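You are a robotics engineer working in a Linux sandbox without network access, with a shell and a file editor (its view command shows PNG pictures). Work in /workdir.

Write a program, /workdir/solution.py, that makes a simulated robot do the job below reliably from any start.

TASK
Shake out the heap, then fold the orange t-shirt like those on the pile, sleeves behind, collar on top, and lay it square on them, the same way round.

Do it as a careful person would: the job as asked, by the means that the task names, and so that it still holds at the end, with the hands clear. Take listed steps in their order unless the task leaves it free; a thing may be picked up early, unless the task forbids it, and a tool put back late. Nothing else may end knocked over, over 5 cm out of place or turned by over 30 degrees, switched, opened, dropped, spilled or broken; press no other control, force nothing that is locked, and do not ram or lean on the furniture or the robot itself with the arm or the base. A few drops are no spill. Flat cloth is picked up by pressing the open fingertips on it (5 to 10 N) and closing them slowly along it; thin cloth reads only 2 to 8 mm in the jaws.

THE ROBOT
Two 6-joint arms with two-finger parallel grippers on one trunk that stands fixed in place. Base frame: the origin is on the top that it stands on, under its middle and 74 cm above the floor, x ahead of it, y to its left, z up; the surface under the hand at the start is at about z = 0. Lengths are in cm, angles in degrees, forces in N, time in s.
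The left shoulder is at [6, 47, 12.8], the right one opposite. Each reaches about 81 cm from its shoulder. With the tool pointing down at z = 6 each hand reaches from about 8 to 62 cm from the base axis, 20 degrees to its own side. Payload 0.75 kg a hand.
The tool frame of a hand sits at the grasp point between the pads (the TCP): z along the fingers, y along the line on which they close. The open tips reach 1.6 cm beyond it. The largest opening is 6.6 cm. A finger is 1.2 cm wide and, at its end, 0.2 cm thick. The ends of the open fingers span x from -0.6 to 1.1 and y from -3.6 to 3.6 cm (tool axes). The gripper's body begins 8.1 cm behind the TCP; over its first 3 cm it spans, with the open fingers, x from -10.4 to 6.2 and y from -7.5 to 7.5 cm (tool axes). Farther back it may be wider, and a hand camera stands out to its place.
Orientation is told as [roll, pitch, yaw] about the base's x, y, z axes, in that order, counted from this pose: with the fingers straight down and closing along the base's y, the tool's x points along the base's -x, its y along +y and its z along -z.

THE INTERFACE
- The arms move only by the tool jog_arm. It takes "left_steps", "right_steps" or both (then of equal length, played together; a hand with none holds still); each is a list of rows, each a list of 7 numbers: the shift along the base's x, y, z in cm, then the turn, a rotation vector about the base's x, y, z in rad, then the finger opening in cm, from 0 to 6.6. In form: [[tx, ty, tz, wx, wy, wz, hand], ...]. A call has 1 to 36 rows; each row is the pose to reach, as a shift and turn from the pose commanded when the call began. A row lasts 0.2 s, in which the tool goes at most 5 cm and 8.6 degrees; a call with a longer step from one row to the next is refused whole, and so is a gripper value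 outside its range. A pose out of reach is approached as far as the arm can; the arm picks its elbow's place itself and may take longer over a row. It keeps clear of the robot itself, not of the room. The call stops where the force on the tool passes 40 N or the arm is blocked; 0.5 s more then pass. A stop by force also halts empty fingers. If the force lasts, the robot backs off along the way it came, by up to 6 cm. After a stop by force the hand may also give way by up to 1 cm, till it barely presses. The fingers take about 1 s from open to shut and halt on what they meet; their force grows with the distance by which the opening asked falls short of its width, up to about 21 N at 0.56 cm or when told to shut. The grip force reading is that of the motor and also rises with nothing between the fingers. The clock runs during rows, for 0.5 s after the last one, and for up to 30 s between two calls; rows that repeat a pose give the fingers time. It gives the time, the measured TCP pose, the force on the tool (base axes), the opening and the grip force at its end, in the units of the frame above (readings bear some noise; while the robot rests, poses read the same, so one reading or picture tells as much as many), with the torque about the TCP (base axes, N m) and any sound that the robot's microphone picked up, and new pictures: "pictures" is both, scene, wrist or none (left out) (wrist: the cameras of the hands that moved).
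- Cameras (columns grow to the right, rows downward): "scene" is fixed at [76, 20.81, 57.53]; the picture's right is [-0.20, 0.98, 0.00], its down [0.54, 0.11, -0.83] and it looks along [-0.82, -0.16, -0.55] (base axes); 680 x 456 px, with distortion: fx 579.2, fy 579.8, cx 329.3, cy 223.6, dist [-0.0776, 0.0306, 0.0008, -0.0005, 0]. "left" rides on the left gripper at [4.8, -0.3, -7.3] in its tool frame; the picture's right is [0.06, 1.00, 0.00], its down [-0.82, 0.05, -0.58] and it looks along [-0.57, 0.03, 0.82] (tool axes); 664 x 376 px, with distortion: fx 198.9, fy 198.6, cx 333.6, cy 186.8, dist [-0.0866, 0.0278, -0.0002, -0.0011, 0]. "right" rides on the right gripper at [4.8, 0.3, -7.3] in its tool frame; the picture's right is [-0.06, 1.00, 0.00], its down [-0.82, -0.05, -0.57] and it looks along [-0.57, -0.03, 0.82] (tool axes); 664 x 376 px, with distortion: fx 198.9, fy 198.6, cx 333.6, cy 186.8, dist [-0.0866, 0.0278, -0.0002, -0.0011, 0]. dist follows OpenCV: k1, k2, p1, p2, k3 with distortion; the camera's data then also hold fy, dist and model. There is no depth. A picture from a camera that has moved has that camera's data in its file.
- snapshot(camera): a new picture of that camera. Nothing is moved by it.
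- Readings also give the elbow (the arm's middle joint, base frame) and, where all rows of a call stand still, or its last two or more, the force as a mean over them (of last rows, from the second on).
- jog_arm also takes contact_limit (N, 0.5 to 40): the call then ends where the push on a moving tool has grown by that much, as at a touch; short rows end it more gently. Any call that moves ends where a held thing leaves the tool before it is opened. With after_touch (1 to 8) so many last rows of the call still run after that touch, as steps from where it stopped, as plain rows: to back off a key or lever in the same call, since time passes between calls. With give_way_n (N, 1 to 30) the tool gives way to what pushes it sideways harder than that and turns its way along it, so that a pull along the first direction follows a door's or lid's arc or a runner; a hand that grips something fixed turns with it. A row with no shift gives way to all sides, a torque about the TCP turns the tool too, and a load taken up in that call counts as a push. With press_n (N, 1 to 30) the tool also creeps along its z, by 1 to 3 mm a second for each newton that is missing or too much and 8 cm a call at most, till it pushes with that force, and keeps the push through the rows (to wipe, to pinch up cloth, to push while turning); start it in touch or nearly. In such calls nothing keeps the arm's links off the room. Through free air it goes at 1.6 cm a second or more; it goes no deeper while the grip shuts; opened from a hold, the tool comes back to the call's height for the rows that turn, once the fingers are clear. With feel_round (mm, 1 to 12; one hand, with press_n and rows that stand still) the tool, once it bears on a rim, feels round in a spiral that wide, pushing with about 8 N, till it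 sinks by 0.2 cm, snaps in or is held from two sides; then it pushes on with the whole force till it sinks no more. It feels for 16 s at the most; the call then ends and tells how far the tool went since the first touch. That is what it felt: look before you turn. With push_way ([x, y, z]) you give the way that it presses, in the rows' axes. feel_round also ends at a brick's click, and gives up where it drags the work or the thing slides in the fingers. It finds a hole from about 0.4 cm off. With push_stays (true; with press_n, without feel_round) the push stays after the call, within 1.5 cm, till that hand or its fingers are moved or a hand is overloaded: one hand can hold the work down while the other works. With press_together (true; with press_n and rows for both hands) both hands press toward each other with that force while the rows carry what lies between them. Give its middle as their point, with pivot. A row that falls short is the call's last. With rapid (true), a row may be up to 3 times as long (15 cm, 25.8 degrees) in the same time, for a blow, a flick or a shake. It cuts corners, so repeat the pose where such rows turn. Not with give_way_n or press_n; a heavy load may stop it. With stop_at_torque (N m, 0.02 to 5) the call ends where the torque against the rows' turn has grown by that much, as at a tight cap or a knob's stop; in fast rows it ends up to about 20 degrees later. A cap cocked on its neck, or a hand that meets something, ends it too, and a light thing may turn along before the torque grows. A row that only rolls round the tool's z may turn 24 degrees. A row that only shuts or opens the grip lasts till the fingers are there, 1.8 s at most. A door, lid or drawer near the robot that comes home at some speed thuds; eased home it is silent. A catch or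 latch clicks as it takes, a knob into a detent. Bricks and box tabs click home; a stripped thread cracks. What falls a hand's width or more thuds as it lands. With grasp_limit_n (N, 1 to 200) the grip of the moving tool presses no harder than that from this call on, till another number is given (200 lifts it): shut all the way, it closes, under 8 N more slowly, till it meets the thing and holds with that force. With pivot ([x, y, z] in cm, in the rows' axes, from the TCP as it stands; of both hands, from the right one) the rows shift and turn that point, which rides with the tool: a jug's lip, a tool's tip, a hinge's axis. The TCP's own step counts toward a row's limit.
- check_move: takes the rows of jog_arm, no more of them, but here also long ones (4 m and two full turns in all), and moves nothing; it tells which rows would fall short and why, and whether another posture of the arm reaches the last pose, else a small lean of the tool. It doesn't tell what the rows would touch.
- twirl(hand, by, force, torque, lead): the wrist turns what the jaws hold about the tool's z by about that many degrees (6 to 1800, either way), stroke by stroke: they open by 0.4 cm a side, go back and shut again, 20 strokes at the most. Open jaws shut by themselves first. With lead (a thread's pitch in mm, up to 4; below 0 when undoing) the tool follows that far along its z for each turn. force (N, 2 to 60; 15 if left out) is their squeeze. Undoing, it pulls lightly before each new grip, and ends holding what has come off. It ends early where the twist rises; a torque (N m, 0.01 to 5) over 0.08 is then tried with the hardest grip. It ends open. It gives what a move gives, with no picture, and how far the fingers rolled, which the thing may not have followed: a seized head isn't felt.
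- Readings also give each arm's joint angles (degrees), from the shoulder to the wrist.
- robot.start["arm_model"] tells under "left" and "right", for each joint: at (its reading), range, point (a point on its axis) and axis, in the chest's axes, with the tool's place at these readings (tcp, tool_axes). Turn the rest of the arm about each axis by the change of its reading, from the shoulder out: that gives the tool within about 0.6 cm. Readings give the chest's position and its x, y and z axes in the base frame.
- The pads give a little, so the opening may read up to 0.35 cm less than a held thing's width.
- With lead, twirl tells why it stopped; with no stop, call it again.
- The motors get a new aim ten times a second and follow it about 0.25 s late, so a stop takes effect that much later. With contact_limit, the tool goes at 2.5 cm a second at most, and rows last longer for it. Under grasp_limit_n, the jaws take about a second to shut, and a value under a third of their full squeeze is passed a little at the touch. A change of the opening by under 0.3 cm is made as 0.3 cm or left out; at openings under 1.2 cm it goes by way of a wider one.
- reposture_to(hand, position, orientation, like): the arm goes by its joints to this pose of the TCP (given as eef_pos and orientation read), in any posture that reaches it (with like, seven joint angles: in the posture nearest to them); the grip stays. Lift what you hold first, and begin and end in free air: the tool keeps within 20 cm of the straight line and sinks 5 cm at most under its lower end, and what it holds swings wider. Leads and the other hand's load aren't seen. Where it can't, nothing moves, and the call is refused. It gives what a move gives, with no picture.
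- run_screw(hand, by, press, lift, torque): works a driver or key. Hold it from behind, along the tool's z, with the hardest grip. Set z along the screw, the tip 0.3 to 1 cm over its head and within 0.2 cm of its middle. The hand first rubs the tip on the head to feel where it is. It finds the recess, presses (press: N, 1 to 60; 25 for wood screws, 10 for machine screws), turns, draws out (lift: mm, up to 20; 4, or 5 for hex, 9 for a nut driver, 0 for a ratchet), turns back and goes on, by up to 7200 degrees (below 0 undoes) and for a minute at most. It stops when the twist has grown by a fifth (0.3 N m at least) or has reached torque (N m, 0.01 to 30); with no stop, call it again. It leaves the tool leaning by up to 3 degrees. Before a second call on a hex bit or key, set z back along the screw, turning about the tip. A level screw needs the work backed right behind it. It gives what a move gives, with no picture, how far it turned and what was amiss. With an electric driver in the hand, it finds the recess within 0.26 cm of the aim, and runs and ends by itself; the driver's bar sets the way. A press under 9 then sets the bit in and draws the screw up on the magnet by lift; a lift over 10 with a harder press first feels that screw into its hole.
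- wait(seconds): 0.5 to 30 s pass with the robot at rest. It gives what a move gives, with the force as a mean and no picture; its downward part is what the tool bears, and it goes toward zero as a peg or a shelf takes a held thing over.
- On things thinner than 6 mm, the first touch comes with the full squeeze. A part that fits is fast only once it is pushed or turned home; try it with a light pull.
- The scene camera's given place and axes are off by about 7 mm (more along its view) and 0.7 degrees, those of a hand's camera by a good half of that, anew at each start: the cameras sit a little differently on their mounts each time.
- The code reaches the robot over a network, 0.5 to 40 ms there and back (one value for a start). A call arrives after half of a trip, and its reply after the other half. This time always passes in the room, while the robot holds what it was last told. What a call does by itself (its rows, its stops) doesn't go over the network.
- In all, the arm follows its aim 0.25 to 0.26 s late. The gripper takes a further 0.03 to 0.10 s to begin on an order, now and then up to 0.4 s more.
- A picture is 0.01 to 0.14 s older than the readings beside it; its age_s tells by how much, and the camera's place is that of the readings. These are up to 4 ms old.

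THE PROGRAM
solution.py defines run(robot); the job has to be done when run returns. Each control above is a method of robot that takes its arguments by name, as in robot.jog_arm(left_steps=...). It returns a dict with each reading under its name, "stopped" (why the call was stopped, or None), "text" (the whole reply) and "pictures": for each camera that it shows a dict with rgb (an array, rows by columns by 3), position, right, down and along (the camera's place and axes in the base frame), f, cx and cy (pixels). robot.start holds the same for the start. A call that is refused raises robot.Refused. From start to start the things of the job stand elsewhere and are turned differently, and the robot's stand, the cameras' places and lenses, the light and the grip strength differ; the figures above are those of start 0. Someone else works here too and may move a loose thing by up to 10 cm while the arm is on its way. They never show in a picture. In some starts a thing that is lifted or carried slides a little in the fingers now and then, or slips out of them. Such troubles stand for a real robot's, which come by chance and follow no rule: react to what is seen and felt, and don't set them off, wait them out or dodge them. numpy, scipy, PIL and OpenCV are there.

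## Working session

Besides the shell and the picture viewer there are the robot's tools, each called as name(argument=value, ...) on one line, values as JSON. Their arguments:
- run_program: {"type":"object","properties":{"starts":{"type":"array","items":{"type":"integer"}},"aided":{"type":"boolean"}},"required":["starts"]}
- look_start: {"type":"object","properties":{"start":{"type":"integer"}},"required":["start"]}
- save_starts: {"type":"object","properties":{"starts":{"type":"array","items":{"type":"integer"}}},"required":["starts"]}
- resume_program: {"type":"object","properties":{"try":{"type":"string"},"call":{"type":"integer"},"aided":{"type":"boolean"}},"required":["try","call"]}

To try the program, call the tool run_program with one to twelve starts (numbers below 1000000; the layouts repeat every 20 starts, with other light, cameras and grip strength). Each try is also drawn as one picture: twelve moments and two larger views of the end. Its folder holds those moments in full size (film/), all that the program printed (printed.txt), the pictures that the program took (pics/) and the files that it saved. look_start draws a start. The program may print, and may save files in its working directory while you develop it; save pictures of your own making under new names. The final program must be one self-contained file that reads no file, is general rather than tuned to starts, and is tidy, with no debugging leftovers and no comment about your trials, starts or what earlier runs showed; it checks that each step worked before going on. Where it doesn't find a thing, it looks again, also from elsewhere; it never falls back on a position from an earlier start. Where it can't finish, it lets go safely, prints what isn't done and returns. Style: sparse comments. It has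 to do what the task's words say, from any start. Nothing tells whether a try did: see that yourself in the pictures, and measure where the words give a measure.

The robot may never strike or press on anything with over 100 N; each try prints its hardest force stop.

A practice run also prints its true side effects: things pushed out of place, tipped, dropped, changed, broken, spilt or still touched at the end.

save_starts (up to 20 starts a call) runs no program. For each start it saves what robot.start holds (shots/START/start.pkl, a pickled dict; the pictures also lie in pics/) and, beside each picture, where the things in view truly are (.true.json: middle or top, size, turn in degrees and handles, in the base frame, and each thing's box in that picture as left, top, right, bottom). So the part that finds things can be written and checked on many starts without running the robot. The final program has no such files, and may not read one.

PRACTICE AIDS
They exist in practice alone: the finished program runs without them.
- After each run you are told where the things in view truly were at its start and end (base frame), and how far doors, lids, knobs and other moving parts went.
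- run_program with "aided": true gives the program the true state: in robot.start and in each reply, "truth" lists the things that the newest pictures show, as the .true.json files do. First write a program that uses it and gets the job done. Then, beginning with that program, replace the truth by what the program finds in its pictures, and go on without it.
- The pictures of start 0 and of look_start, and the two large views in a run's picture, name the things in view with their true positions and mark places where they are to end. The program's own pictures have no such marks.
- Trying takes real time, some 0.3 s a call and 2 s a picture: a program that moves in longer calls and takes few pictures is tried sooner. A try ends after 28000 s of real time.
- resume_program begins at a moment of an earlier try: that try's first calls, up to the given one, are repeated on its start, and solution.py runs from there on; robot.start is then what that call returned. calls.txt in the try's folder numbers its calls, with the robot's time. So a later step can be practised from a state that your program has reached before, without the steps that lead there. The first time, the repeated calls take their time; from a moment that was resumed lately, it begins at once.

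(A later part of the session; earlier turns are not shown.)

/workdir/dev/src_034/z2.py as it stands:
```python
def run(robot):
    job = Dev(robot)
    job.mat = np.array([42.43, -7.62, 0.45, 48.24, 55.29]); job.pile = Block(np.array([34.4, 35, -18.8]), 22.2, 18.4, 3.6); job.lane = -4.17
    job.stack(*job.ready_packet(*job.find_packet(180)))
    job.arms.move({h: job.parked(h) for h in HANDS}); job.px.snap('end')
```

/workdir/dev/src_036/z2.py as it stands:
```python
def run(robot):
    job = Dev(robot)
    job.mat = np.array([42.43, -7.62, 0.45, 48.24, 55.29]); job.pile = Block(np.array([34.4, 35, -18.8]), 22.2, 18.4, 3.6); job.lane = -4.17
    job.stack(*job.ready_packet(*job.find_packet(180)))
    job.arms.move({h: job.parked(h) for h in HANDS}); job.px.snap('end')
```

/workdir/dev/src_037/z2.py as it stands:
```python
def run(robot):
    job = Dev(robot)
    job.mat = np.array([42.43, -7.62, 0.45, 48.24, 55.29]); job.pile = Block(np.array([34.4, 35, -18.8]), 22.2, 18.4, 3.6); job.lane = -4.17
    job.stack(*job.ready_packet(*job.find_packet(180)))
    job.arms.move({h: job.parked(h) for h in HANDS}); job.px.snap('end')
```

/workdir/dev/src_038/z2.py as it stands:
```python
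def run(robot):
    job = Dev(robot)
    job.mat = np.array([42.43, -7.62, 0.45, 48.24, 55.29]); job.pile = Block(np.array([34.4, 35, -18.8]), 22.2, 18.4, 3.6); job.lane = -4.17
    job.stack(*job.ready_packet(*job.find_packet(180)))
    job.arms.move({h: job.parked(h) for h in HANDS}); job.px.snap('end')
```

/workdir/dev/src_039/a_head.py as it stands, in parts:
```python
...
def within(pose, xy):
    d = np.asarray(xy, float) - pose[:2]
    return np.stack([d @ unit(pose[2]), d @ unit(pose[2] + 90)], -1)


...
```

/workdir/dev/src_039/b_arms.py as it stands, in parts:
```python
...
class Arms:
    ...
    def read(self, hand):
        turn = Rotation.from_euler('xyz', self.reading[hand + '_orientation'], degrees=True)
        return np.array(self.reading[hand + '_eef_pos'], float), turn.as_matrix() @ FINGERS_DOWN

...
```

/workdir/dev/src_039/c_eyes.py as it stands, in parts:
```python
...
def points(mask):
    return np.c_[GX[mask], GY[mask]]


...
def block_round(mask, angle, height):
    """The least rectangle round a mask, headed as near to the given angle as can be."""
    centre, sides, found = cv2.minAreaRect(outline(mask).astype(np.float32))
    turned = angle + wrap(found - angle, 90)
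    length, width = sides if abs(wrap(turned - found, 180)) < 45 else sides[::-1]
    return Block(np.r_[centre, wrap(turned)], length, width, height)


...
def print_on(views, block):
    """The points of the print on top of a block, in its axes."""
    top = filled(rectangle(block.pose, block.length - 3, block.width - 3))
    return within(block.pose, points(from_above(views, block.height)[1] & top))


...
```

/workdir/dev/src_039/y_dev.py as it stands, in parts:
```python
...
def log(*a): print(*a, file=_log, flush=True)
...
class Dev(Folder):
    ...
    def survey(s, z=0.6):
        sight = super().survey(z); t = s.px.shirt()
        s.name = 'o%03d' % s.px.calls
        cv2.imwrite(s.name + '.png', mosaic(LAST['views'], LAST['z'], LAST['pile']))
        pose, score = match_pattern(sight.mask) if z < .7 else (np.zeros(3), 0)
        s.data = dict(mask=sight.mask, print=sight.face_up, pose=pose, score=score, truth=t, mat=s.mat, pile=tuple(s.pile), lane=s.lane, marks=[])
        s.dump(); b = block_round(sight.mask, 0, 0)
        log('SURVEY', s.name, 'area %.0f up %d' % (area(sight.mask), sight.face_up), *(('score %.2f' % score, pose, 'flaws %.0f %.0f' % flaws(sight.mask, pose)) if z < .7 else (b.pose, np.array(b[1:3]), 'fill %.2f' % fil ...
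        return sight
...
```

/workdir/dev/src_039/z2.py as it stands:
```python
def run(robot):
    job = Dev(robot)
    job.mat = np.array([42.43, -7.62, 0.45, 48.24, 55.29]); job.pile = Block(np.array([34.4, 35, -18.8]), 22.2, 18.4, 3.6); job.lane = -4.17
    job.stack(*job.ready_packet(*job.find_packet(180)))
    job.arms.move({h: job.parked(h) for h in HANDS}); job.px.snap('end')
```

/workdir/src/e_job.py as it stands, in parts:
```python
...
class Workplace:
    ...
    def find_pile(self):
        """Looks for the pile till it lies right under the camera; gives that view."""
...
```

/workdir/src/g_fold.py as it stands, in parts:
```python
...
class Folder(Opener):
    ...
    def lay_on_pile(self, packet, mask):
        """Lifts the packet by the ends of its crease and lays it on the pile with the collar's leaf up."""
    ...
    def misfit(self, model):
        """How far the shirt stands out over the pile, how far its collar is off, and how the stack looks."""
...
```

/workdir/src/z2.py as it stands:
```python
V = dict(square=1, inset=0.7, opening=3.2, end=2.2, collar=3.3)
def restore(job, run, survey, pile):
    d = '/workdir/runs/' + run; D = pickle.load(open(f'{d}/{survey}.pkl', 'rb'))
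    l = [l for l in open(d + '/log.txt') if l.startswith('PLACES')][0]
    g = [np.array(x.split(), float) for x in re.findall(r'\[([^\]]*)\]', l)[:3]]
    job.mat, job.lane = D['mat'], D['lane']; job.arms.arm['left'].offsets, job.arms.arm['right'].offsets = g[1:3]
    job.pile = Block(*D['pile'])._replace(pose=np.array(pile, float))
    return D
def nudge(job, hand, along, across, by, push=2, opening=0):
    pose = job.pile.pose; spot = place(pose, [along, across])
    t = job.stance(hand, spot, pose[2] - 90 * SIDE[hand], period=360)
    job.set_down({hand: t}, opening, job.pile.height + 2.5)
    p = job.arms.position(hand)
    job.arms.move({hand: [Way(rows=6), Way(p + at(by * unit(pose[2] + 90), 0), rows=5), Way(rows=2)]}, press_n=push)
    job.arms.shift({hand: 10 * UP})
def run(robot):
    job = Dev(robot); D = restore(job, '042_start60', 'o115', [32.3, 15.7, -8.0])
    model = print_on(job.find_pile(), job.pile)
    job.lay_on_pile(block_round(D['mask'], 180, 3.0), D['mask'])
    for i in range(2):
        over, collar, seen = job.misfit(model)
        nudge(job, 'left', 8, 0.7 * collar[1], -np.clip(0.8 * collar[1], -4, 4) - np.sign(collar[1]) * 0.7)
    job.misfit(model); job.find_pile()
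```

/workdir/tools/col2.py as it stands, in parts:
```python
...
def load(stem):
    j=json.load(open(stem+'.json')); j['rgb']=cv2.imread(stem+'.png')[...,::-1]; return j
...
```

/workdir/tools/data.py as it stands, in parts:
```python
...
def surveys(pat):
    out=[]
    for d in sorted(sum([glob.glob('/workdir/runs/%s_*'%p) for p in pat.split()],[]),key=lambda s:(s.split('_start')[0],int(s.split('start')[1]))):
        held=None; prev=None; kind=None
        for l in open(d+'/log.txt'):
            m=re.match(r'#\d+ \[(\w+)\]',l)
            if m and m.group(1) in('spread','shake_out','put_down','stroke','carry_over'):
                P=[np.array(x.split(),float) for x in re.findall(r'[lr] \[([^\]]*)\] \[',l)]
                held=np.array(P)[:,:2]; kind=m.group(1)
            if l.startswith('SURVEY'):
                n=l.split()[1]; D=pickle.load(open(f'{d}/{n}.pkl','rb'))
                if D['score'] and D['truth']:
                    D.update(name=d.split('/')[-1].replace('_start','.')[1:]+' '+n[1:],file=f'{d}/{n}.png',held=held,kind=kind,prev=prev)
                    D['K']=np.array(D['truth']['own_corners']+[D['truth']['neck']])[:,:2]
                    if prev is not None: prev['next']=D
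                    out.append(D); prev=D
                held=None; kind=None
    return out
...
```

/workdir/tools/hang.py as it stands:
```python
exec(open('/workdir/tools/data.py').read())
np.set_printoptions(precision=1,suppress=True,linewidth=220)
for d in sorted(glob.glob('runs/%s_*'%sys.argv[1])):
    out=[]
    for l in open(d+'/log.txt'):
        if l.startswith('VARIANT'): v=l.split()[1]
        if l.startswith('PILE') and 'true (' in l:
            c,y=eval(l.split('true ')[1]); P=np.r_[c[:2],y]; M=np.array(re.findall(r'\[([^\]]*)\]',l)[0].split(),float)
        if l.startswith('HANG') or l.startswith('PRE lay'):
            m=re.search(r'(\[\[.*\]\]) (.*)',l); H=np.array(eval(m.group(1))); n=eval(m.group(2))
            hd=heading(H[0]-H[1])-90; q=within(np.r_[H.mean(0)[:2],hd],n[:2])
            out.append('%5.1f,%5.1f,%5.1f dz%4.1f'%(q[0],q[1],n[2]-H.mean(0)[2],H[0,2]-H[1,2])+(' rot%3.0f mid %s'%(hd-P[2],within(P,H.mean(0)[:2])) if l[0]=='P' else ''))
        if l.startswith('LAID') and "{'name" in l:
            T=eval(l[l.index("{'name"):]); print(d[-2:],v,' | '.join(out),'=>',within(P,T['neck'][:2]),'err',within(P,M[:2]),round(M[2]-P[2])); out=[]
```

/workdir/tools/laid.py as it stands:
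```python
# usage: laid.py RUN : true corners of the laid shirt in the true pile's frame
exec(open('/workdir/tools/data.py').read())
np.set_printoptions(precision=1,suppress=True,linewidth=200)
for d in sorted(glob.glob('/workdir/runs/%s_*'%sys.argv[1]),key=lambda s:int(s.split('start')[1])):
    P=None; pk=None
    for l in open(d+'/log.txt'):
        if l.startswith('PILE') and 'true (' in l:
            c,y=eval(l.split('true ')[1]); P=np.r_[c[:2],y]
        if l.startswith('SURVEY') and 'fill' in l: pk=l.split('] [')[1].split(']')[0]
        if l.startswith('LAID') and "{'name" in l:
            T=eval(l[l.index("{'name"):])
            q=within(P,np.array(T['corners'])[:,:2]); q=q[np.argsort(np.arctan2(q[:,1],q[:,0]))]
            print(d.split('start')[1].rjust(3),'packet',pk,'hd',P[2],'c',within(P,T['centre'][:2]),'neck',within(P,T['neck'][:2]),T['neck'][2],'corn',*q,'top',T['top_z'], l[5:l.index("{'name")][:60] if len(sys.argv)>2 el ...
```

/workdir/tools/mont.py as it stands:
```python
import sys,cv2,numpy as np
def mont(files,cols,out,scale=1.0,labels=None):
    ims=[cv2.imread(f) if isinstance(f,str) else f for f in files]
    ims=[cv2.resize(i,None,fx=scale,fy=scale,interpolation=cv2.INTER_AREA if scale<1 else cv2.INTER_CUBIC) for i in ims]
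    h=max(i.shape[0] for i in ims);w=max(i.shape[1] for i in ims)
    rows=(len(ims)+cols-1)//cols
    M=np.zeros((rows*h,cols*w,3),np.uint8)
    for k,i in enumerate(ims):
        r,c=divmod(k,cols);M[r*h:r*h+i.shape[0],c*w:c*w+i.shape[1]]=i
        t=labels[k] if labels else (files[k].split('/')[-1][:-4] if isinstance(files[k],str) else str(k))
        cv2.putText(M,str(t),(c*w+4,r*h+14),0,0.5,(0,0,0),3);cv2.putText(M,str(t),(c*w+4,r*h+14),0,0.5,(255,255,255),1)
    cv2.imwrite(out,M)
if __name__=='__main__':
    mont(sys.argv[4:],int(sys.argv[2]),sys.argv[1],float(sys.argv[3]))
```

```bash
cd /workdir; cat > tools/exp.sh <<'E'
#!/bin/bash
# usage: exp.sh RUNDIR : lay experiments
cd /workdir; python3 tools/hang.py ${1%%_*}; python3 tools/laid.py ${1%%_*} v; grep -E '\[(nudge|pinch|straighten)\]|>|^PILE|TROUBLE' runs/$1/log.txt | cut -c1-150
python3 - $1 <<'P'
exec(open('/workdir/tools/data.py').read())
d='runs/'+sys.argv[1]; ims=[];n=[]
for f in sorted(glob.glob(d+'/s*_laid.png')):
    k=int(f.split('/s')[-1][:3]); ims+=[cv2.resize(cv2.imread(f'{d}/q{k-1:03d}.png')[110:290,140:330],None,fx=2.5,fy=2.5),cv2.imread(f)]; n+=[str(k)]*2
mont(ims,4,'v/a.png',.7,n)
P
E
chmod +x tools/exp.sh; tools/exp.sh 043_start60
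```

```text
 60 packet None hd -9.0 c [-1.  -1.2] neck [10.9 -5.9] 4.3 corn [-12. -10.] [  8.9 -12.2] [11.4  6.4] [-10.4   8.9] top 7.7 (np.float64(3.0), array([ 0.8, -7.3]), array([ 32.1,  15.8, 
 60 packet None hd -9.0 c [-0.9 -0.7] neck [10.7 -3.1] 4.3 corn [-11.4 -10.2] [  8.7 -11.8] [11.1  7.4] [-10.4   9. ] top 7.6 (np.float64(2.6), array([ 1.2, -5.2]), array([ 32.5,  16.1, 
 60 packet None hd -9.0 c [-0.8 -0.2] neck [10.6  0.1] 4.3 corn [-10.8 -10.4] [  8.3 -11.3] [11.3  8.2] [-10.5   9.1] top 8.4 (np.float64(2.8), array([ 1.9, -3.2]), array([32.8, 16.1, -9
PILE [32.4 15.8 -8.5] [22.5 18.1  3.6] true ([33.0, 15.8, 3.1], -9.0)
#4 [pinch] t=339.9 r=67 n=9 l [40.6 -0.3  2.2] [  0 -29 -91] F[-1  3  8] w1.46 | r [ 40.5 -14.4   2.5] [ -1 -30  92] F[-3 -1  7] w0.84
#5 [pinch] t=341.3 r=77 n=2 l [40.3  0.1  2.7] [ -1 -27 -90] F[ 3 -2 -2] w0.71 | r [ 40.1 -14.7   3.7] [  1 -29  91] F[ 1  0 -4] w0.39
#26 [nudge] t=372.6 r=199 n=13 l [40.1 14.1  5.9] [  0   2 -97] F[ 5 -7  5] w0.0
#27 [nudge] t=373.8 r=206 n=3 l [40.3 14.9 14.8] [ -1   3 -96] F[ 1 -2 -2] w0.0
#33 [nudge] t=386.3 r=229 n=13 l [40.1 15.6  5.8] [ -1   2 -97] F[ 4 -7  5] w0.0
#34 [nudge] t=387.4 r=235 n=3 l [40.4 16.3 14.8] [ -2   3 -96] F[ 1 -1 -3] w0.0
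PILE [33.4 16.2 -9.6] [22.5 18.1  3.6] true ([33.0, 15.8, 3.1], -9.0)Traceback (most recent call last):
  File "/workdir/tools/hang.py", line 14, in <module>
    T=eval(l[l.index("{'name"):]); print(d[-2:],v,' | '.join(out),'=>',within(P,T['neck'][:2]),'err',within(P,M[:2]),round(M[2]-P[2])); out=[]
                                                ^
NameError: name 'v' is not defined
```

View /workdir/v/a.png

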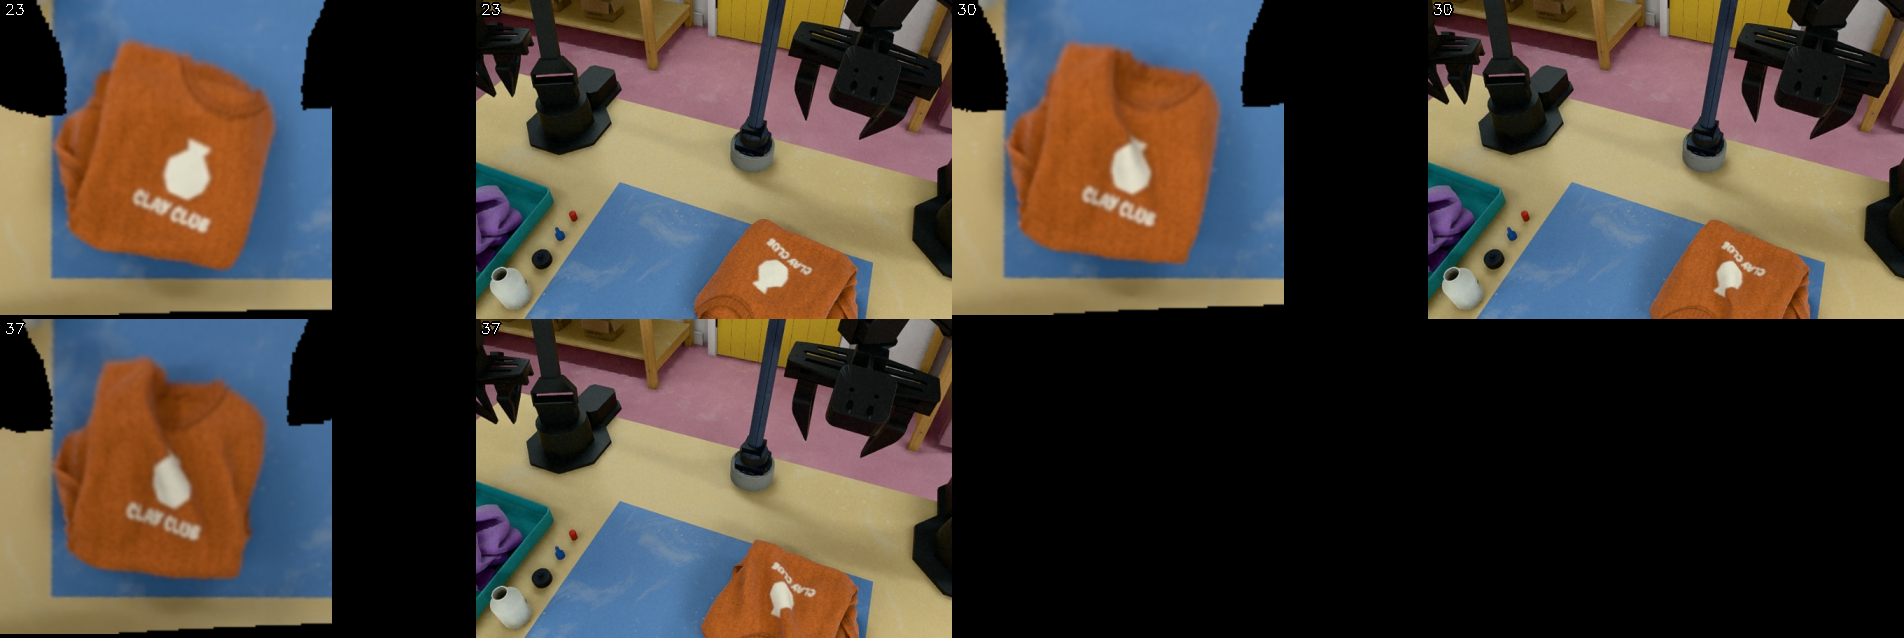

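```bash
cd /workdir; sed -i 's/^    out=\[\]$/    out=[]; v=""/' tools/hang.py; cat > tools/hemc.py <<'E'
exec(open('/workdir/tools/data.py').read())
np.set_printoptions(precision=1,suppress=True,linewidth=200)
for d in sorted(glob.glob('/workdir/runs/%s_*'%sys.argv[1])):
    for l in open(d+'/log.txt'):
        if l.startswith('PILE') and 'true (' in l:
            c,y=eval(l.split('true ')[1]); P=np.r_[c[:2],y]
        if l.startswith('LAID') and "{'name" in l:
            T=eval(l[l.index("{'name"):]); o=np.array(T['own_corners'])
            print(d[-11:],*np.c_[within(P,o[:,:2]),o[:,2]],'neck',within(P,T['neck'][:2]),'open',T['lies_open'])
E
python3 tools/hemc.py 038; python3 tools/hemc.py 042; grep -h -m1 '^LAID' runs/038_start51/log.txt
python3 - <<'E'
s=open('/workdir/src/z2.py').read()
s=s[:s.index('def run(')]+'''def run(robot):
    V.update(eval(open('/tmp/v.txt').read()))
    job = Dev(robot); D = restore(job, '042_start60', 'o115', [32.3, 15.7, -8.0])
    model = print_on(job.find_pile(), job.pile)
    job.lay_on_pile(block_round(D['mask'], 180, 3.0), D['mask'])
    over, collar, seen = job.misfit(model)
'''
open('/workdir/src/z2.py','w').write(s)
E
echo "dict(square=0,inset=1.5,opening=6)" > /tmp/v.txt; tools/build.sh z2
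```

```text
038_start40 [4.8 2.6 4.7] [ 3.6 -2.7  5.2] [ 3.4 -0.3  6.6] [0.5 5.6 5.6] neck [9.9 3.7] open 0.29
038_start41 [-0.9  6.   5.3] [ 3.8 -3.8  4.9] [-0.2 -0.5  6.4] [0.2 3.5 4.3] neck [9.6 4.2] open 0.3
038_start43 [-0.   3.   4.9] [-0.5 -4.9  5. ] [2.5 2.8 4.3] [-2.6  2.8  7.1] neck [11.4 -0. ] open 0.32
038_start44 [ 4.2 -0.4  5.7] [ 2.9 -2.9  5.9] [ 0.3 -2.9  6.5] [-0.5  3.6  5.5] neck [8.1 2.5] open 0.26
038_start45 [3.5 1.3 4.5] [-0.1 -3.7  5.4] [ 1.3 -4.6  4.4] [1.9 1.4 5.3] neck [11.2 -1.8] open 0.31
038_start46 [6.8 2.6 4.4] [ 4.7 -6.6  4.3] [0.3 0.6 6.2] [5.7 9.  4.8] neck [12.1 -2. ] open 0.33
038_start47 [6.6 2.4 6.1] [ 5.9 -3.7  4.6] [-1.4 -5.3  5.5] [ 3.9 -0.1  5.8] neck [11.1 -0.6] open 0.29
038_start48 [7.5 7.7 5.2] [ 2.8 -6.2  5.4] [-0.8 -4.5  5.7] [2.3 6.3 6.7] neck [10.3 -2.3] open 0.29
038_start50 [-0.1  4.9  4.9] [-0.8 -4.6  6.3] [ 5.2 -2.8  4.6] [2.3 0.7 4.2] neck [11.7 -0.8] open 0.33
038_start51 [6.  4.5 5.4] [ 4.6 -7.4  4.3] [ 4.8 -3.6  4.9] [2.6 4.2 5.6] neck [11.9  0.4] open 0.29
042_start52 [ 4.  10.3  1. ] [ 0.7 -5.2  5.2] [5.3 3.8 4.8] [11.4  6.8  2.8] neck [12.8 -4. ] open 0.37
042_start53 [9.5 9.1 3.5] [ 6.8 -6.9  4.5] [ 4.4 -1.5  5.5] [5.7 5.9 4.7] neck [11.9 -2.4] open 0.32
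042_start53 [ 7.6 10.3  2. ] [ 2.4 -8.   5.3] [ 5.5 -0.8  4.5] [6.7 7.8 4.4] neck [12.8  0.5] open 0.33
042_start54 [4.3 7.4 5.9] [ 2.6 -6.6  4.4] [ 3.  -3.8  5.3] [2.2 6.3 6.3] neck [10.9  1.4] open 0.29
042_start55 [8.9 5.6 4.7] [ 5.  -9.6  5.8] [ 2.8 -6.2  5.6] [1.7 5.5 5.6] neck [11.7  1.4] open 0.3
042_start56 [8.7 8.9 4.2] [  2.7 -12.4   0.4] [4.8 2.1 5.4] [10.8  5.3  4.3] neck [13.3 -0.8] open 0.36
042_start58 [6.7 9.9 2. ] [  4.5 -10.3   6. ] [ 6.1 -6.6  4.8] [8.6 2.6 4.3] neck [11.4 -1.4] open 0.3
042_start59 [6.7 7.  4.9] [ 5.9 -9.4  4.8] [7.9 0.8 4.3] [2.2 7.5 6.4] neck [11.9  2.3] open 0.3
042_start60 [3.1 9.7 0.3] [ 4.  -7.5  4.7] [ 4.1 -1.3  5.9] [5.5 6.1 5.1] neck [11.8 -6. ] open 0.35
042_start61 [ 6.9 10.6  3.5] [ 2.  -9.5  2.9] [0.8 3.1 6.4] [5.6 6.7 5. ] neck [12.   2.1] open 0.34
042_start61 [7.6 9.5 4.3] [  3.4 -10.8   3.6] [ 9.5 -3.6  4.9] [5.4 2.4 4.3] neck [12.7  1.9] open 0.36
042_start62 [3.4 2.6 5. ] [ 4.6 -5.9  5.4] [ 7.7 -2.9  5.3] [5.3 0.5 5.8] neck [12.1  1.3] open 0.35
LAID (np.float64(1.0), array([30.1, 13.8, -9.3])) {'name': 'orange t-shirt', 'centre': [29.0, 13.2, 5.6], 'corners': [[43.0, 18.1, 4.8], [20.7, 22.8, 5.5], [17.8, 6.4, 5.4], [40.0, 3.1, 4.5]], 'top_z': 7.8, 'own_corners': [[36.6, 16.4, 5.4], [33.5, 4.8, 4.3], [34.3, 8.6, 4.9], [33.2, 16.6, 5.6]], 'lies_open': 0.29, 'neck': [41.8, 11.5, 3.8]}
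```

resume_program(try="042_start60", call=125, aided=true)

```text
start 60: the program ran to its end; ended at 361 s after 23 calls; force stops 0; side effects: club pile was pushed out of place; picture: runs/044_start60/film.png
truly, at the start (base frame, cm): orange t-shirt middle [29.5, 8.0, 3.2], its own corners (two of the hem, then the upper outer ends) [[22.5, 7.8, 0.2], [28.6, 7.9, 0.2], [32.5, -1.6, 0.1], [23.8, 16.0, 0.5]], the middle of its top edge [37.9, 8.2, 0.3], 19% lying open; folded orange t-shirt middle [34.8, 32.9, 3.1], turned -85.0 degrees; folded orange t-shirt middle [35.0, 32.3, 1.0], turned -88.0 degrees; trailer nozzle middle [35.0, -28.8, 1.7], turned -90.0 degrees; nozzle cap middle [30.2, -28.8, 1.0], turned -90.0 degrees; trailer lid middle [40.8, -28.8, 1.3], turned -90.0 degrees; slip trailer bottle middle [48.5, -28.8, 4.2], turned -90.0 degrees; shirt basket middle [62.8, 44.6, 3.0], turned -86.0 degrees
truly, at the end (base frame, cm): orange t-shirt middle [28.3, 16.3, 5.5], its own corners (two of the hem, then the upper outer ends) [[36.8, 22.5, 5.0], [36.3, 10.8, 4.3], [30.6, 18.4, 7.0], [32.3, 20.0, 6.1]], the middle of its top edge [40.1, 11.3, 4.3], 29% lying open; nozzle cap middle [30.2, -28.8, 1.0], turned -90.0 degrees; trailer nozzle middle [35.0, -28.8, 1.7], turned -90.0 degrees; purple towel middle [40.4, -45.8, 2.4], its own corners [[32.3, -47.5, 0.7], [42.9, -38.2, 0.8], [54.0, -48.1, 0.7], [34.3, -56.0, 1.0]], 30% lying open; trailer lid middle [40.8, -28.8, 1.3], turned -90.0 degrees; teal tray middle [42.0, -46.5, 2.0], turned 0.0 degrees; slip trailer bottle middle [48.5, -28.8, 4.2], turned -90.0 degrees; folded orange t-shirt middle [33.0, 15.8, 3.1], turned -99.0 degrees; folded orange t-shirt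 middle [33.5, 15.4, 1.0], turned -98.0 degrees
```

```bash
cd /workdir; echo "dict(square=0,inset=1.3,opening=4)" > /tmp/v.txt
```

```text
(no output)
```

resume_program(try="042_start60", call=125, aided=true)

```text
start 60: the program ran to its end; ended at 361 s after 23 calls; force stops 0; side effects: club pile was pushed out of place; picture: runs/045_start60/film.png
truly, at the start (base frame, cm): orange t-shirt middle [29.5, 8.0, 3.2], its own corners (two of the hem, then the upper outer ends) [[22.5, 7.8, 0.2], [28.6, 7.9, 0.2], [32.5, -1.6, 0.1], [23.8, 16.0, 0.5]], the middle of its top edge [37.9, 8.2, 0.3], 19% lying open; folded orange t-shirt middle [34.8, 32.9, 3.1], turned -85.0 degrees; folded orange t-shirt middle [35.0, 32.3, 1.0], turned -88.0 degrees; trailer nozzle middle [35.0, -28.8, 1.7], turned -90.0 degrees; nozzle cap middle [30.2, -28.8, 1.0], turned -90.0 degrees; trailer lid middle [40.8, -28.8, 1.3], turned -90.0 degrees; slip trailer bottle middle [48.5, -28.8, 4.2], turned -90.0 degrees; shirt basket middle [62.8, 44.6, 3.0], turned -86.0 degrees
truly, at the end (base frame, cm): orange t-shirt middle [29.5, 15.2, 5.6], its own corners (two of the hem, then the upper outer ends) [[37.0, 22.9, 5.7], [37.2, 8.6, 4.4], [33.1, 16.5, 7.6], [35.2, 18.6, 5.5]], the middle of its top edge [41.0, 9.6, 4.7], 30% lying open; nozzle cap middle [30.2, -28.8, 1.0], turned -90.0 degrees; trailer nozzle middle [35.0, -28.8, 1.7], turned -90.0 degrees; purple towel middle [40.4, -45.8, 2.4], its own corners [[32.3, -47.5, 0.7], [42.9, -38.2, 0.8], [54.0, -48.1, 0.7], [34.3, -56.0, 1.0]], 30% lying open; trailer lid middle [40.8, -28.8, 1.3], turned -90.0 degrees; teal tray middle [42.0, -46.5, 2.0], turned 0.0 degrees; slip trailer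 bottle middle [48.5, -28.8, 4.2], turned -90.0 degrees; folded orange t-shirt middle [33.0, 15.8, 3.1], turned -99.0 degrees; folded orange t-shirt middle [33.5, 15.4, 1.0], turned -98.0 degrees
```

```bash
cd /workdir; echo "dict(square=0,inset=2.2,opening=6)" > /tmp/v.txt
```

```text
(no output)
```

resume_program(try="042_start60", call=125, aided=true)

```text
start 60: the program ran to its end; ended at 365 s after 23 calls; force stops 0; side effects: club pile was pushed out of place; picture: runs/046_start60/film.png
truly, at the start (base frame, cm): orange t-shirt middle [29.5, 8.0, 3.2], its own corners (two of the hem, then the upper outer ends) [[22.5, 7.8, 0.2], [28.6, 7.9, 0.2], [32.5, -1.6, 0.1], [23.8, 16.0, 0.5]], the middle of its top edge [37.9, 8.2, 0.3], 19% lying open; folded orange t-shirt middle [34.8, 32.9, 3.1], turned -85.0 degrees; folded orange t-shirt middle [35.0, 32.3, 1.0], turned -88.0 degrees; trailer nozzle middle [35.0, -28.8, 1.7], turned -90.0 degrees; nozzle cap middle [30.2, -28.8, 1.0], turned -90.0 degrees; trailer lid middle [40.8, -28.8, 1.3], turned -90.0 degrees; slip trailer bottle middle [48.5, -28.8, 4.2], turned -90.0 degrees; shirt basket middle [62.8, 44.6, 3.0], turned -86.0 degrees
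truly, at the end (base frame, cm): orange t-shirt middle [27.9, 16.4, 5.4], its own corners (two of the hem, then the upper outer ends) [[36.2, 21.9, 5.2], [35.9, 8.8, 5.2], [31.4, 17.9, 6.8], [31.7, 20.0, 6.1]], the middle of its top edge [39.6, 11.9, 4.3], 29% lying open; nozzle cap middle [30.2, -28.8, 1.0], turned -90.0 degrees; trailer nozzle middle [35.0, -28.8, 1.7], turned -90.0 degrees; purple towel middle [40.4, -45.8, 2.4], its own corners [[32.3, -47.5, 0.7], [42.9, -38.2, 0.8], [54.0, -48.1, 0.7], [34.3, -56.0, 1.0]], 30% lying open; trailer lid middle [40.8, -28.8, 1.3], turned -90.0 degrees; teal tray middle [42.0, -46.5, 2.0], turned 0.0 degrees; slip trailer bottle middle [48.5, -28.8, 4.2], turned -90.0 degrees; folded orange t-shirt middle [33.0, 15.8, 3.1], turned -99.0 degrees; folded orange t-shirt middle [33.5, 15.4, 1.0], turned -98.0 degrees
```

```bash
cd /workdir; cat > tools/exp.sh <<'E'
#!/bin/bash
# usage: exp.sh RUN... : lay experiments
cd /workdir; for r in "$@"; do python3 tools/hang.py $r; python3 tools/laid.py $r | cut -c20-; python3 tools/hemc.py $r; grep -hE '\[(nudge|pinch|straighten)\]|>|TROUBLE' runs/${r}_*/log.txt | cut -c1-150; done
python3 - "$@" <<'P'
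exec(open('/workdir/tools/data.py').read())
ims=[];n=[]
for r in sys.argv[1:]:
  d=glob.glob('runs/%s_*'%r)[0]
  for f in sorted(glob.glob(d+'/s*_laid.png')):
    k=int(f.split('/s')[-1][:3]); ims+=[cv2.imread(sorted(glob.glob(d+'/s*_hang.png'))[0]),cv2.resize(cv2.imread(f'{d}/q{k-1:03d}.png')[110:290,140:330],None,fx=2.5,fy=2.5),cv2.imread(f)]; n+=[r]*3
mont(ims,3,'v/a.png',.7,n)
P
E
tools/exp.sh 044 045 046
```

```text
60    0.9, -1.5,-21.0 dz 0.4 |   1.3, -0.7,-20.9 dz 0.5 |   1.3, -1.5,-20.9 dz-0.1 |   9.9, -0.4,-16.3 dz 2.0 |  17.6, -2.6, -3.1 dz-0.5 rot -0 mid [-9.8 -0.4] => [ 7.7 -3.3] err [-0.6  0. ] 0
-9.0 c [-4.7 -0.2] neck [ 7.7 -3.3] 4.3 corn [-14.1  -8.7] [  6.6 -10.2] [7.8 5.4] [-13.3   8.7] top 8.1 
044_start60 [2.7 7.2 5. ] [ 4.  -4.4  4.3] [-2.8  2.2  7. ] [-1.3  4.   6.1] neck [ 7.7 -3.3] open 0.29
#4 [pinch] t=337.0 r=46 n=9 l [40.6 -0.6  1.9] [  0 -29 -97] F[-1  2  8] w1.75 | r [ 38.5 -14.4   2.5] [  0 -30  86] F[-4 -1  8] w1.57
#5 [pinch] t=338.5 r=54 n=2 l [40.4 -0.2  2.6] [ -2 -27 -96] F[ 1 -1 -3] w1.16 | r [ 38.3 -14.8   3.9] [  1 -29  86] F[ 0  1 -4] w0.99
60    0.8, -2.7,-22.6 dz 0.0 |   2.8, -1.7,-22.3 dz 0.8 |   2.2, -1.9,-22.1 dz 0.2 |  10.8, -1.4,-16.5 dz 2.0 |  18.8, -4.5, -2.8 dz-0.9 rot  0 mid [-9.8 -0.4] => [ 8.9 -4.9] err [-0.6  0. ] 0
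-9.0 c [-3.4 -1.1] neck [ 8.9 -4.9] 4.7 corn [-13.3  -9.2] [ 9.2 -9.7] [9.3 3.5] [-11.7   8.6] top 8.3 
045_start60 [2.8 7.6 5.7] [ 5.3 -6.5  4.4] [-0.   0.7  7.6] [1.7 3.1 5.5] neck [ 8.9 -4.9] open 0.3
#4 [pinch] t=336.2 r=35 n=9 l [41.  -0.3  2.1] [  0 -29 -97] F[-2  3  8] w1.37 | r [ 38.8 -14.6   2.5] [ -1 -30  86] F[-2 -1  7] w0.97
#5 [pinch] t=337.7 r=43 n=2 l [40.9 -0.1  2.9] [ -2 -27 -96] F[ 6 -6 -2] w0.66 | r [ 38.5 -14.9   3.8] [  1 -29  85] F[ 0  0 -4] w0.9
60    0.3, -1.7,-20.5 dz 0.1 |   1.2, -0.9,-20.4 dz 0.7 |   0.5, -1.0,-20.5 dz 0.3 |   9.9, -0.1,-16.1 dz 1.9 |  16.8, -2.3, -3.3 dz-0.6 rot -0 mid [-9.7 -0.4] => [ 7.1 -2.8] err [-0.6  0. ] 0
-9.0 c [-5.1 -0.2] neck [ 7.1 -2.8] 4.3 corn [-14.1  -8.8] [  5.7 -10.5] [6.8 5.7] [-13.4   8.8] top 7.8 
046_start60 [2.2 6.5 5.2] [ 4.  -6.5  5.2] [-1.9  1.8  6.8] [-1.9  3.9  6.1] neck [ 7.1 -2.8] open 0.29
#4 [pinch] t=340.4 r=60 n=9 l [39.9 -0.6  1.9] [  0 -29 -97] F[-4  4  8] w1.82 | r [ 37.9 -14.5   2.4] [ -1 -30  86] F[-3 -1  8] w1.68
#5 [pinch] t=341.8 r=70 n=2 l [39.7 -0.2  2.6] [ -2 -27 -96] F[ 4 -4 -2] w0.77 | r [ 37.7 -15.    3.8] [  1 -28  85] F[ 2  2 -3] w0.9
```

View /workdir/v/a.png

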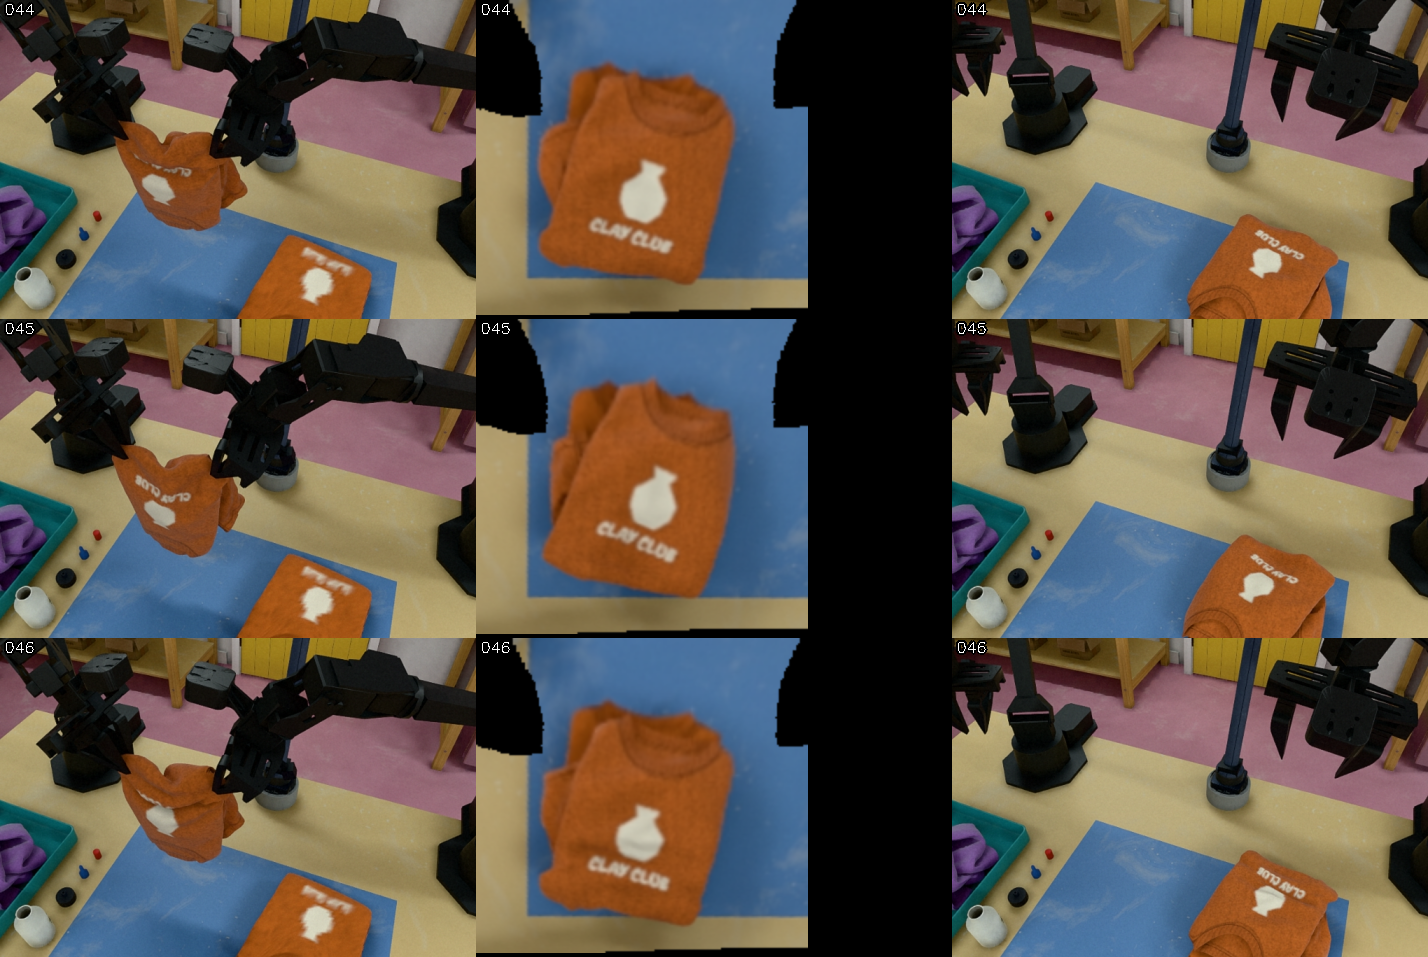

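```bash
cd /workdir; echo "dict(square=0.8,inset=1.7,opening=6.6,end=4.8)" > /tmp/v.txt; cat > /tmp/n1.py <<'E'
exec(open('/workdir/tools/data.py').read())
np.set_printoptions(precision=1,suppress=True,linewidth=220)
R=[]
for d in sorted(glob.glob('runs/03[678]_*')+glob.glob('runs/042_*')):
    for l in open(d+'/log.txt'):
        if l.startswith('SURVEY'): last=l.split()[1]; fresh='fill' in l
        if l.startswith('LAID') and "{'name" in l and fresh:
            fresh=False; D=pickle.load(open(f'{d}/{last}.pkl','rb')); b=block_round(D['mask'],180,0); a,c=within(b.pose,points(D['mask'])).T
            n=within(b.pose,D['truth']['neck'][:2]); row=[n[1]]
            for dep in (1,1.5,2,2.5,3,4,5):
                s=a>b.length/2-dep; row.append(c[s].mean())
            for dep in (1.5,2,2.5,3,4,5):
                s=a>b.length/2-dep; row.append((c[s].min()+c[s].max())/2)
            R.append(row)
R=np.array(R); print(R[:,0].std()); print((R[:,1:]-R[:,:1]).std(0).round(2)*10); 
for i in range(1,R.shape[1]):
    k=np.polyfit(R[:,i],R[:,0],1); print(i,(k*10),round((np.polyval(k,R[:,i])-R[:,0]).std(),2))
E
python3 /tmp/n1.py
```

```text
1.385803149473136
[25.1 20.5 16.6 15.3 14.3 13.3 13.  13.1 13.9 13.3 12.4 12.6 12.2]
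1 [-2.6 -0.2] 1.31
2 [-3.4 -1. ] 1.33
3 [-0.2 -2.7] 1.39
4 [ 1.9 -2.8] 1.38
5 [ 4.1 -2.5] 1.35
6 [ 6.2 -1.7] 1.3
7 [ 7.1 -1.3] 1.28
8 [ 6.3 -2.5] 1.28
9 [ 5.  -1.9] 1.32
10 [ 6.  -1.2] 1.28
11 [7.5 0.1] 1.22
12 [ 7.6 -0.1] 1.24
13 [ 9.1 -0.2] 1.22
```

resume_program(try="042_start60", call=125, aided=true)

```text
start 60: the program ran to its end; ended at 361 s after 23 calls; force stops 0; side effects: club pile was pushed out of place; picture: runs/047_start60/film.png
truly, at the start (base frame, cm): orange t-shirt middle [29.5, 8.0, 3.2], its own corners (two of the hem, then the upper outer ends) [[22.5, 7.8, 0.2], [28.6, 7.9, 0.2], [32.5, -1.6, 0.1], [23.8, 16.0, 0.5]], the middle of its top edge [37.9, 8.2, 0.3], 19% lying open; folded orange t-shirt middle [34.8, 32.9, 3.1], turned -85.0 degrees; folded orange t-shirt middle [35.0, 32.3, 1.0], turned -88.0 degrees; trailer nozzle middle [35.0, -28.8, 1.7], turned -90.0 degrees; nozzle cap middle [30.2, -28.8, 1.0], turned -90.0 degrees; trailer lid middle [40.8, -28.8, 1.3], turned -90.0 degrees; slip trailer bottle middle [48.5, -28.8, 4.2], turned -90.0 degrees; shirt basket middle [62.8, 44.6, 3.0], turned -86.0 degrees
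truly, at the end (base frame, cm): orange t-shirt middle [31.0, 15.8, 5.7], its own corners (two of the hem, then the upper outer ends) [[38.5, 21.4, 5.8], [38.5, 9.2, 4.8], [34.2, 17.4, 6.9], [35.3, 19.8, 5.7]], the middle of its top edge [42.9, 11.3, 4.3], 29% lying open; nozzle cap middle [30.2, -28.8, 1.0], turned -90.0 degrees; trailer nozzle middle [35.0, -28.8, 1.7], turned -90.0 degrees; purple towel middle [40.4, -45.8, 2.4], its own corners [[32.3, -47.5, 0.7], [42.9, -38.2, 0.8], [54.0, -48.1, 0.7], [34.3, -56.0, 1.0]], 30% lying open; trailer lid middle [40.8, -28.8, 1.3], turned -90.0 degrees; teal tray middle [42.0, -46.5, 2.0], turned 0.0 degrees; slip trailer bottle middle [48.5, -28.8, 4.2], turned -90.0 degrees; folded orange t-shirt middle [33.0, 15.8, 3.1], turned -99.0 degrees; folded orange t-shirt middle [33.5, 15.4, 1.0], turned -98.0 degrees
```

```bash
cd /workdir; tools/exp.sh 047
```

```text
60    0.0, -1.0,-21.3 dz-0.1 |   0.7,  0.2,-21.2 dz 1.0 |   0.9, -0.9,-21.2 dz-0.1 |   6.3, -0.1,-16.3 dz 2.2 |  17.6, -2.5, -3.2 dz-0.4 rot -0 mid [-7.  -0.4] => [10.5 -2.9] err [-0.6  0. ] 0
-9.0 c [-2.  -0.3] neck [10.5 -2.9] 4.3 corn [-10.8  -8.6] [  9.  -10.5] [11.   4.1] [-10.5   8.9] top 8.3 
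047_start60 [4.6 6.4 5.8] [ 6.5 -5.7  4.8] [0.9 1.8 6.9] [1.6 4.3 5.7] neck [10.5 -2.9] open 0.29
#4 [pinch] t=337.4 r=45 n=9 l [39.5 -0.6  2. ] [  0 -29 -91] F[-2  3  9] w1.6 | r [ 39.3 -14.1   2.5] [ -1 -30  92] F[-3 -1  8] w1.43
#5 [pinch] t=338.8 r=53 n=2 l [39.3 -0.1  2.8] [ -1 -27 -90] F[ 3 -3 -3] w0.99 | r [ 39.1 -14.7   3.7] [  1 -29  91] F[ 1  0 -4] w0.76
```

View /workdir/v/a.png

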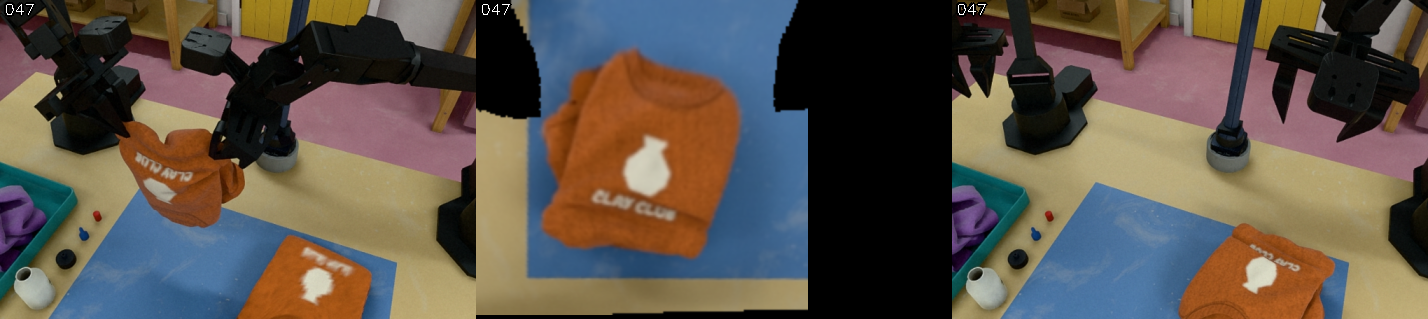

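```bash
cd /workdir; echo "dict(square=0.4,inset=1.4,opening=6,end=5.0,pa=7.5,pb=5.5)" > /tmp/v.txt; cat >> src/z2.py <<'E'
    for i in range(2):
        off = collar[1]; s = -np.sign(off)
        if abs(off) < 1.2: break
        nudge(job, 'left', V['pa'], 0.75 * off + s * V['pb'], s * (np.clip(0.7 * abs(off), 0, 3.5) + 1.0))
        over, collar, seen = job.misfit(model)
E
tools/build.sh z2
```

```text
(no output)
```

resume_program(try="042_start60", call=125, aided=true)

```text
start 60: the program ran to its end; ended at 375 s after 30 calls; force stops 0; side effects: club pile was pushed out of place; picture: runs/048_start60/film.png
truly, at the start (base frame, cm): orange t-shirt middle [29.5, 8.0, 3.2], its own corners (two of the hem, then the upper outer ends) [[22.5, 7.8, 0.2], [28.6, 7.9, 0.2], [32.5, -1.6, 0.1], [23.8, 16.0, 0.5]], the middle of its top edge [37.9, 8.2, 0.3], 19% lying open; folded orange t-shirt middle [34.8, 32.9, 3.1], turned -85.0 degrees; folded orange t-shirt middle [35.0, 32.3, 1.0], turned -88.0 degrees; trailer nozzle middle [35.0, -28.8, 1.7], turned -90.0 degrees; nozzle cap middle [30.2, -28.8, 1.0], turned -90.0 degrees; trailer lid middle [40.8, -28.8, 1.3], turned -90.0 degrees; slip trailer bottle middle [48.5, -28.8, 4.2], turned -90.0 degrees; shirt basket middle [62.8, 44.6, 3.0], turned -86.0 degrees
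truly, at the end (base frame, cm): orange t-shirt middle [31.8, 16.4, 5.7], its own corners (two of the hem, then the upper outer ends) [[39.3, 23.4, 4.5], [41.4, 9.0, 4.3], [34.4, 18.5, 7.3], [35.4, 20.4, 6.5]], the middle of its top edge [43.6, 14.5, 4.4], 29% lying open; nozzle cap middle [30.2, -28.8, 1.0], turned -90.0 degrees; trailer nozzle middle [35.0, -28.8, 1.7], turned -90.0 degrees; purple towel middle [40.4, -45.8, 2.4], its own corners [[32.3, -47.5, 0.7], [42.9, -38.2, 0.8], [54.0, -48.1, 0.7], [34.3, -56.0, 1.0]], 30% lying open; trailer lid middle [40.8, -28.8, 1.3], turned -90.0 degrees; teal tray middle [42.0, -46.5, 2.0], turned 0.0 degrees; slip trailer bottle middle [48.5, -28.8, 4.2], turned -90.0 degrees; folded orange t-shirt middle [33.0, 15.8, 3.1], turned -99.0 degrees; folded orange t-shirt middle [33.5, 15.4, 1.0], turned -98.0 degrees
```

```bash
cd /workdir; tools/exp.sh 048; grep ^LAID runs/048*/log.txt | cut -c1-60
```

```text
60    0.6, -1.3,-21.2 dz 0.0 |   2.0,  0.3,-21.1 dz 1.0 |   1.1, -1.3,-21.1 dz-0.5 |   7.5, -0.3,-16.2 dz 2.3 |  17.4, -1.0, -3.1 dz-0.3 rot -1 mid [-6.9 -0.4] => [10.4 -1.9] err [-0.6  0. ] 0
60   => [10.7  0.4] err [-0.6  0. ] 0
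-9.0 c [-1.6 -0.2] neck [10.4 -1.9] 4.4 corn [-10.8  -9.1] [ 9.3 -9.9] [9.8 6.9] [-10.5   8.5] top 8.2 
-9.0 c [-1.3  0.4] neck [10.7  0.4] 4.4 corn [-9.7 -9.3] [ 9.7 -9.5] [9.3 9.2] [-10.8   8.6] top 8.4 
048_start60 [5.3 7.3 4.6] [ 9.  -6.1  4.3] [0.9 2.2 7.3] [1.6 4.3 6.6] neck [10.4 -1.9] open 0.29
048_start60 [5.  8.5 4.5] [ 9.4 -5.4  4.3] [1.  2.9 7.3] [1.7 4.9 6.5] neck [10.7  0.4] open 0.29
#4 [pinch] t=336.8 r=47 n=9 l [40.4 -0.5  2. ] [  0 -29 -91] F[-3  4  8] w1.68 | r [ 38.9 -14.3   2.5] [  0 -30  86] F[-5 -2  7] w1.39
#5 [pinch] t=338.2 r=56 n=2 l [40.1 -0.1  2.6] [ -1 -27 -90] F[ 5 -5 -2] w1.18 | r [ 38.7 -14.8   3.6] [  1 -29  85] F[ 0  0 -3] w0.84
#26 [nudge] t=369.3 r=189 n=13 l [40.5 20.6  6.1] [ -1   2 -97] F[ 4 -6  4] w0.0
#27 [nudge] t=370.4 r=196 n=3 l [40.9 21.6 15. ] [ -2   3 -96] F[ 1  0 -2] w0.0
LAID (np.float64(1.7), array([ 1.7, -3.5]), array([32.6, 15.
LAID (np.float64(1.9), array([ 2.3, -0.5]), array([32.7, 16.
```

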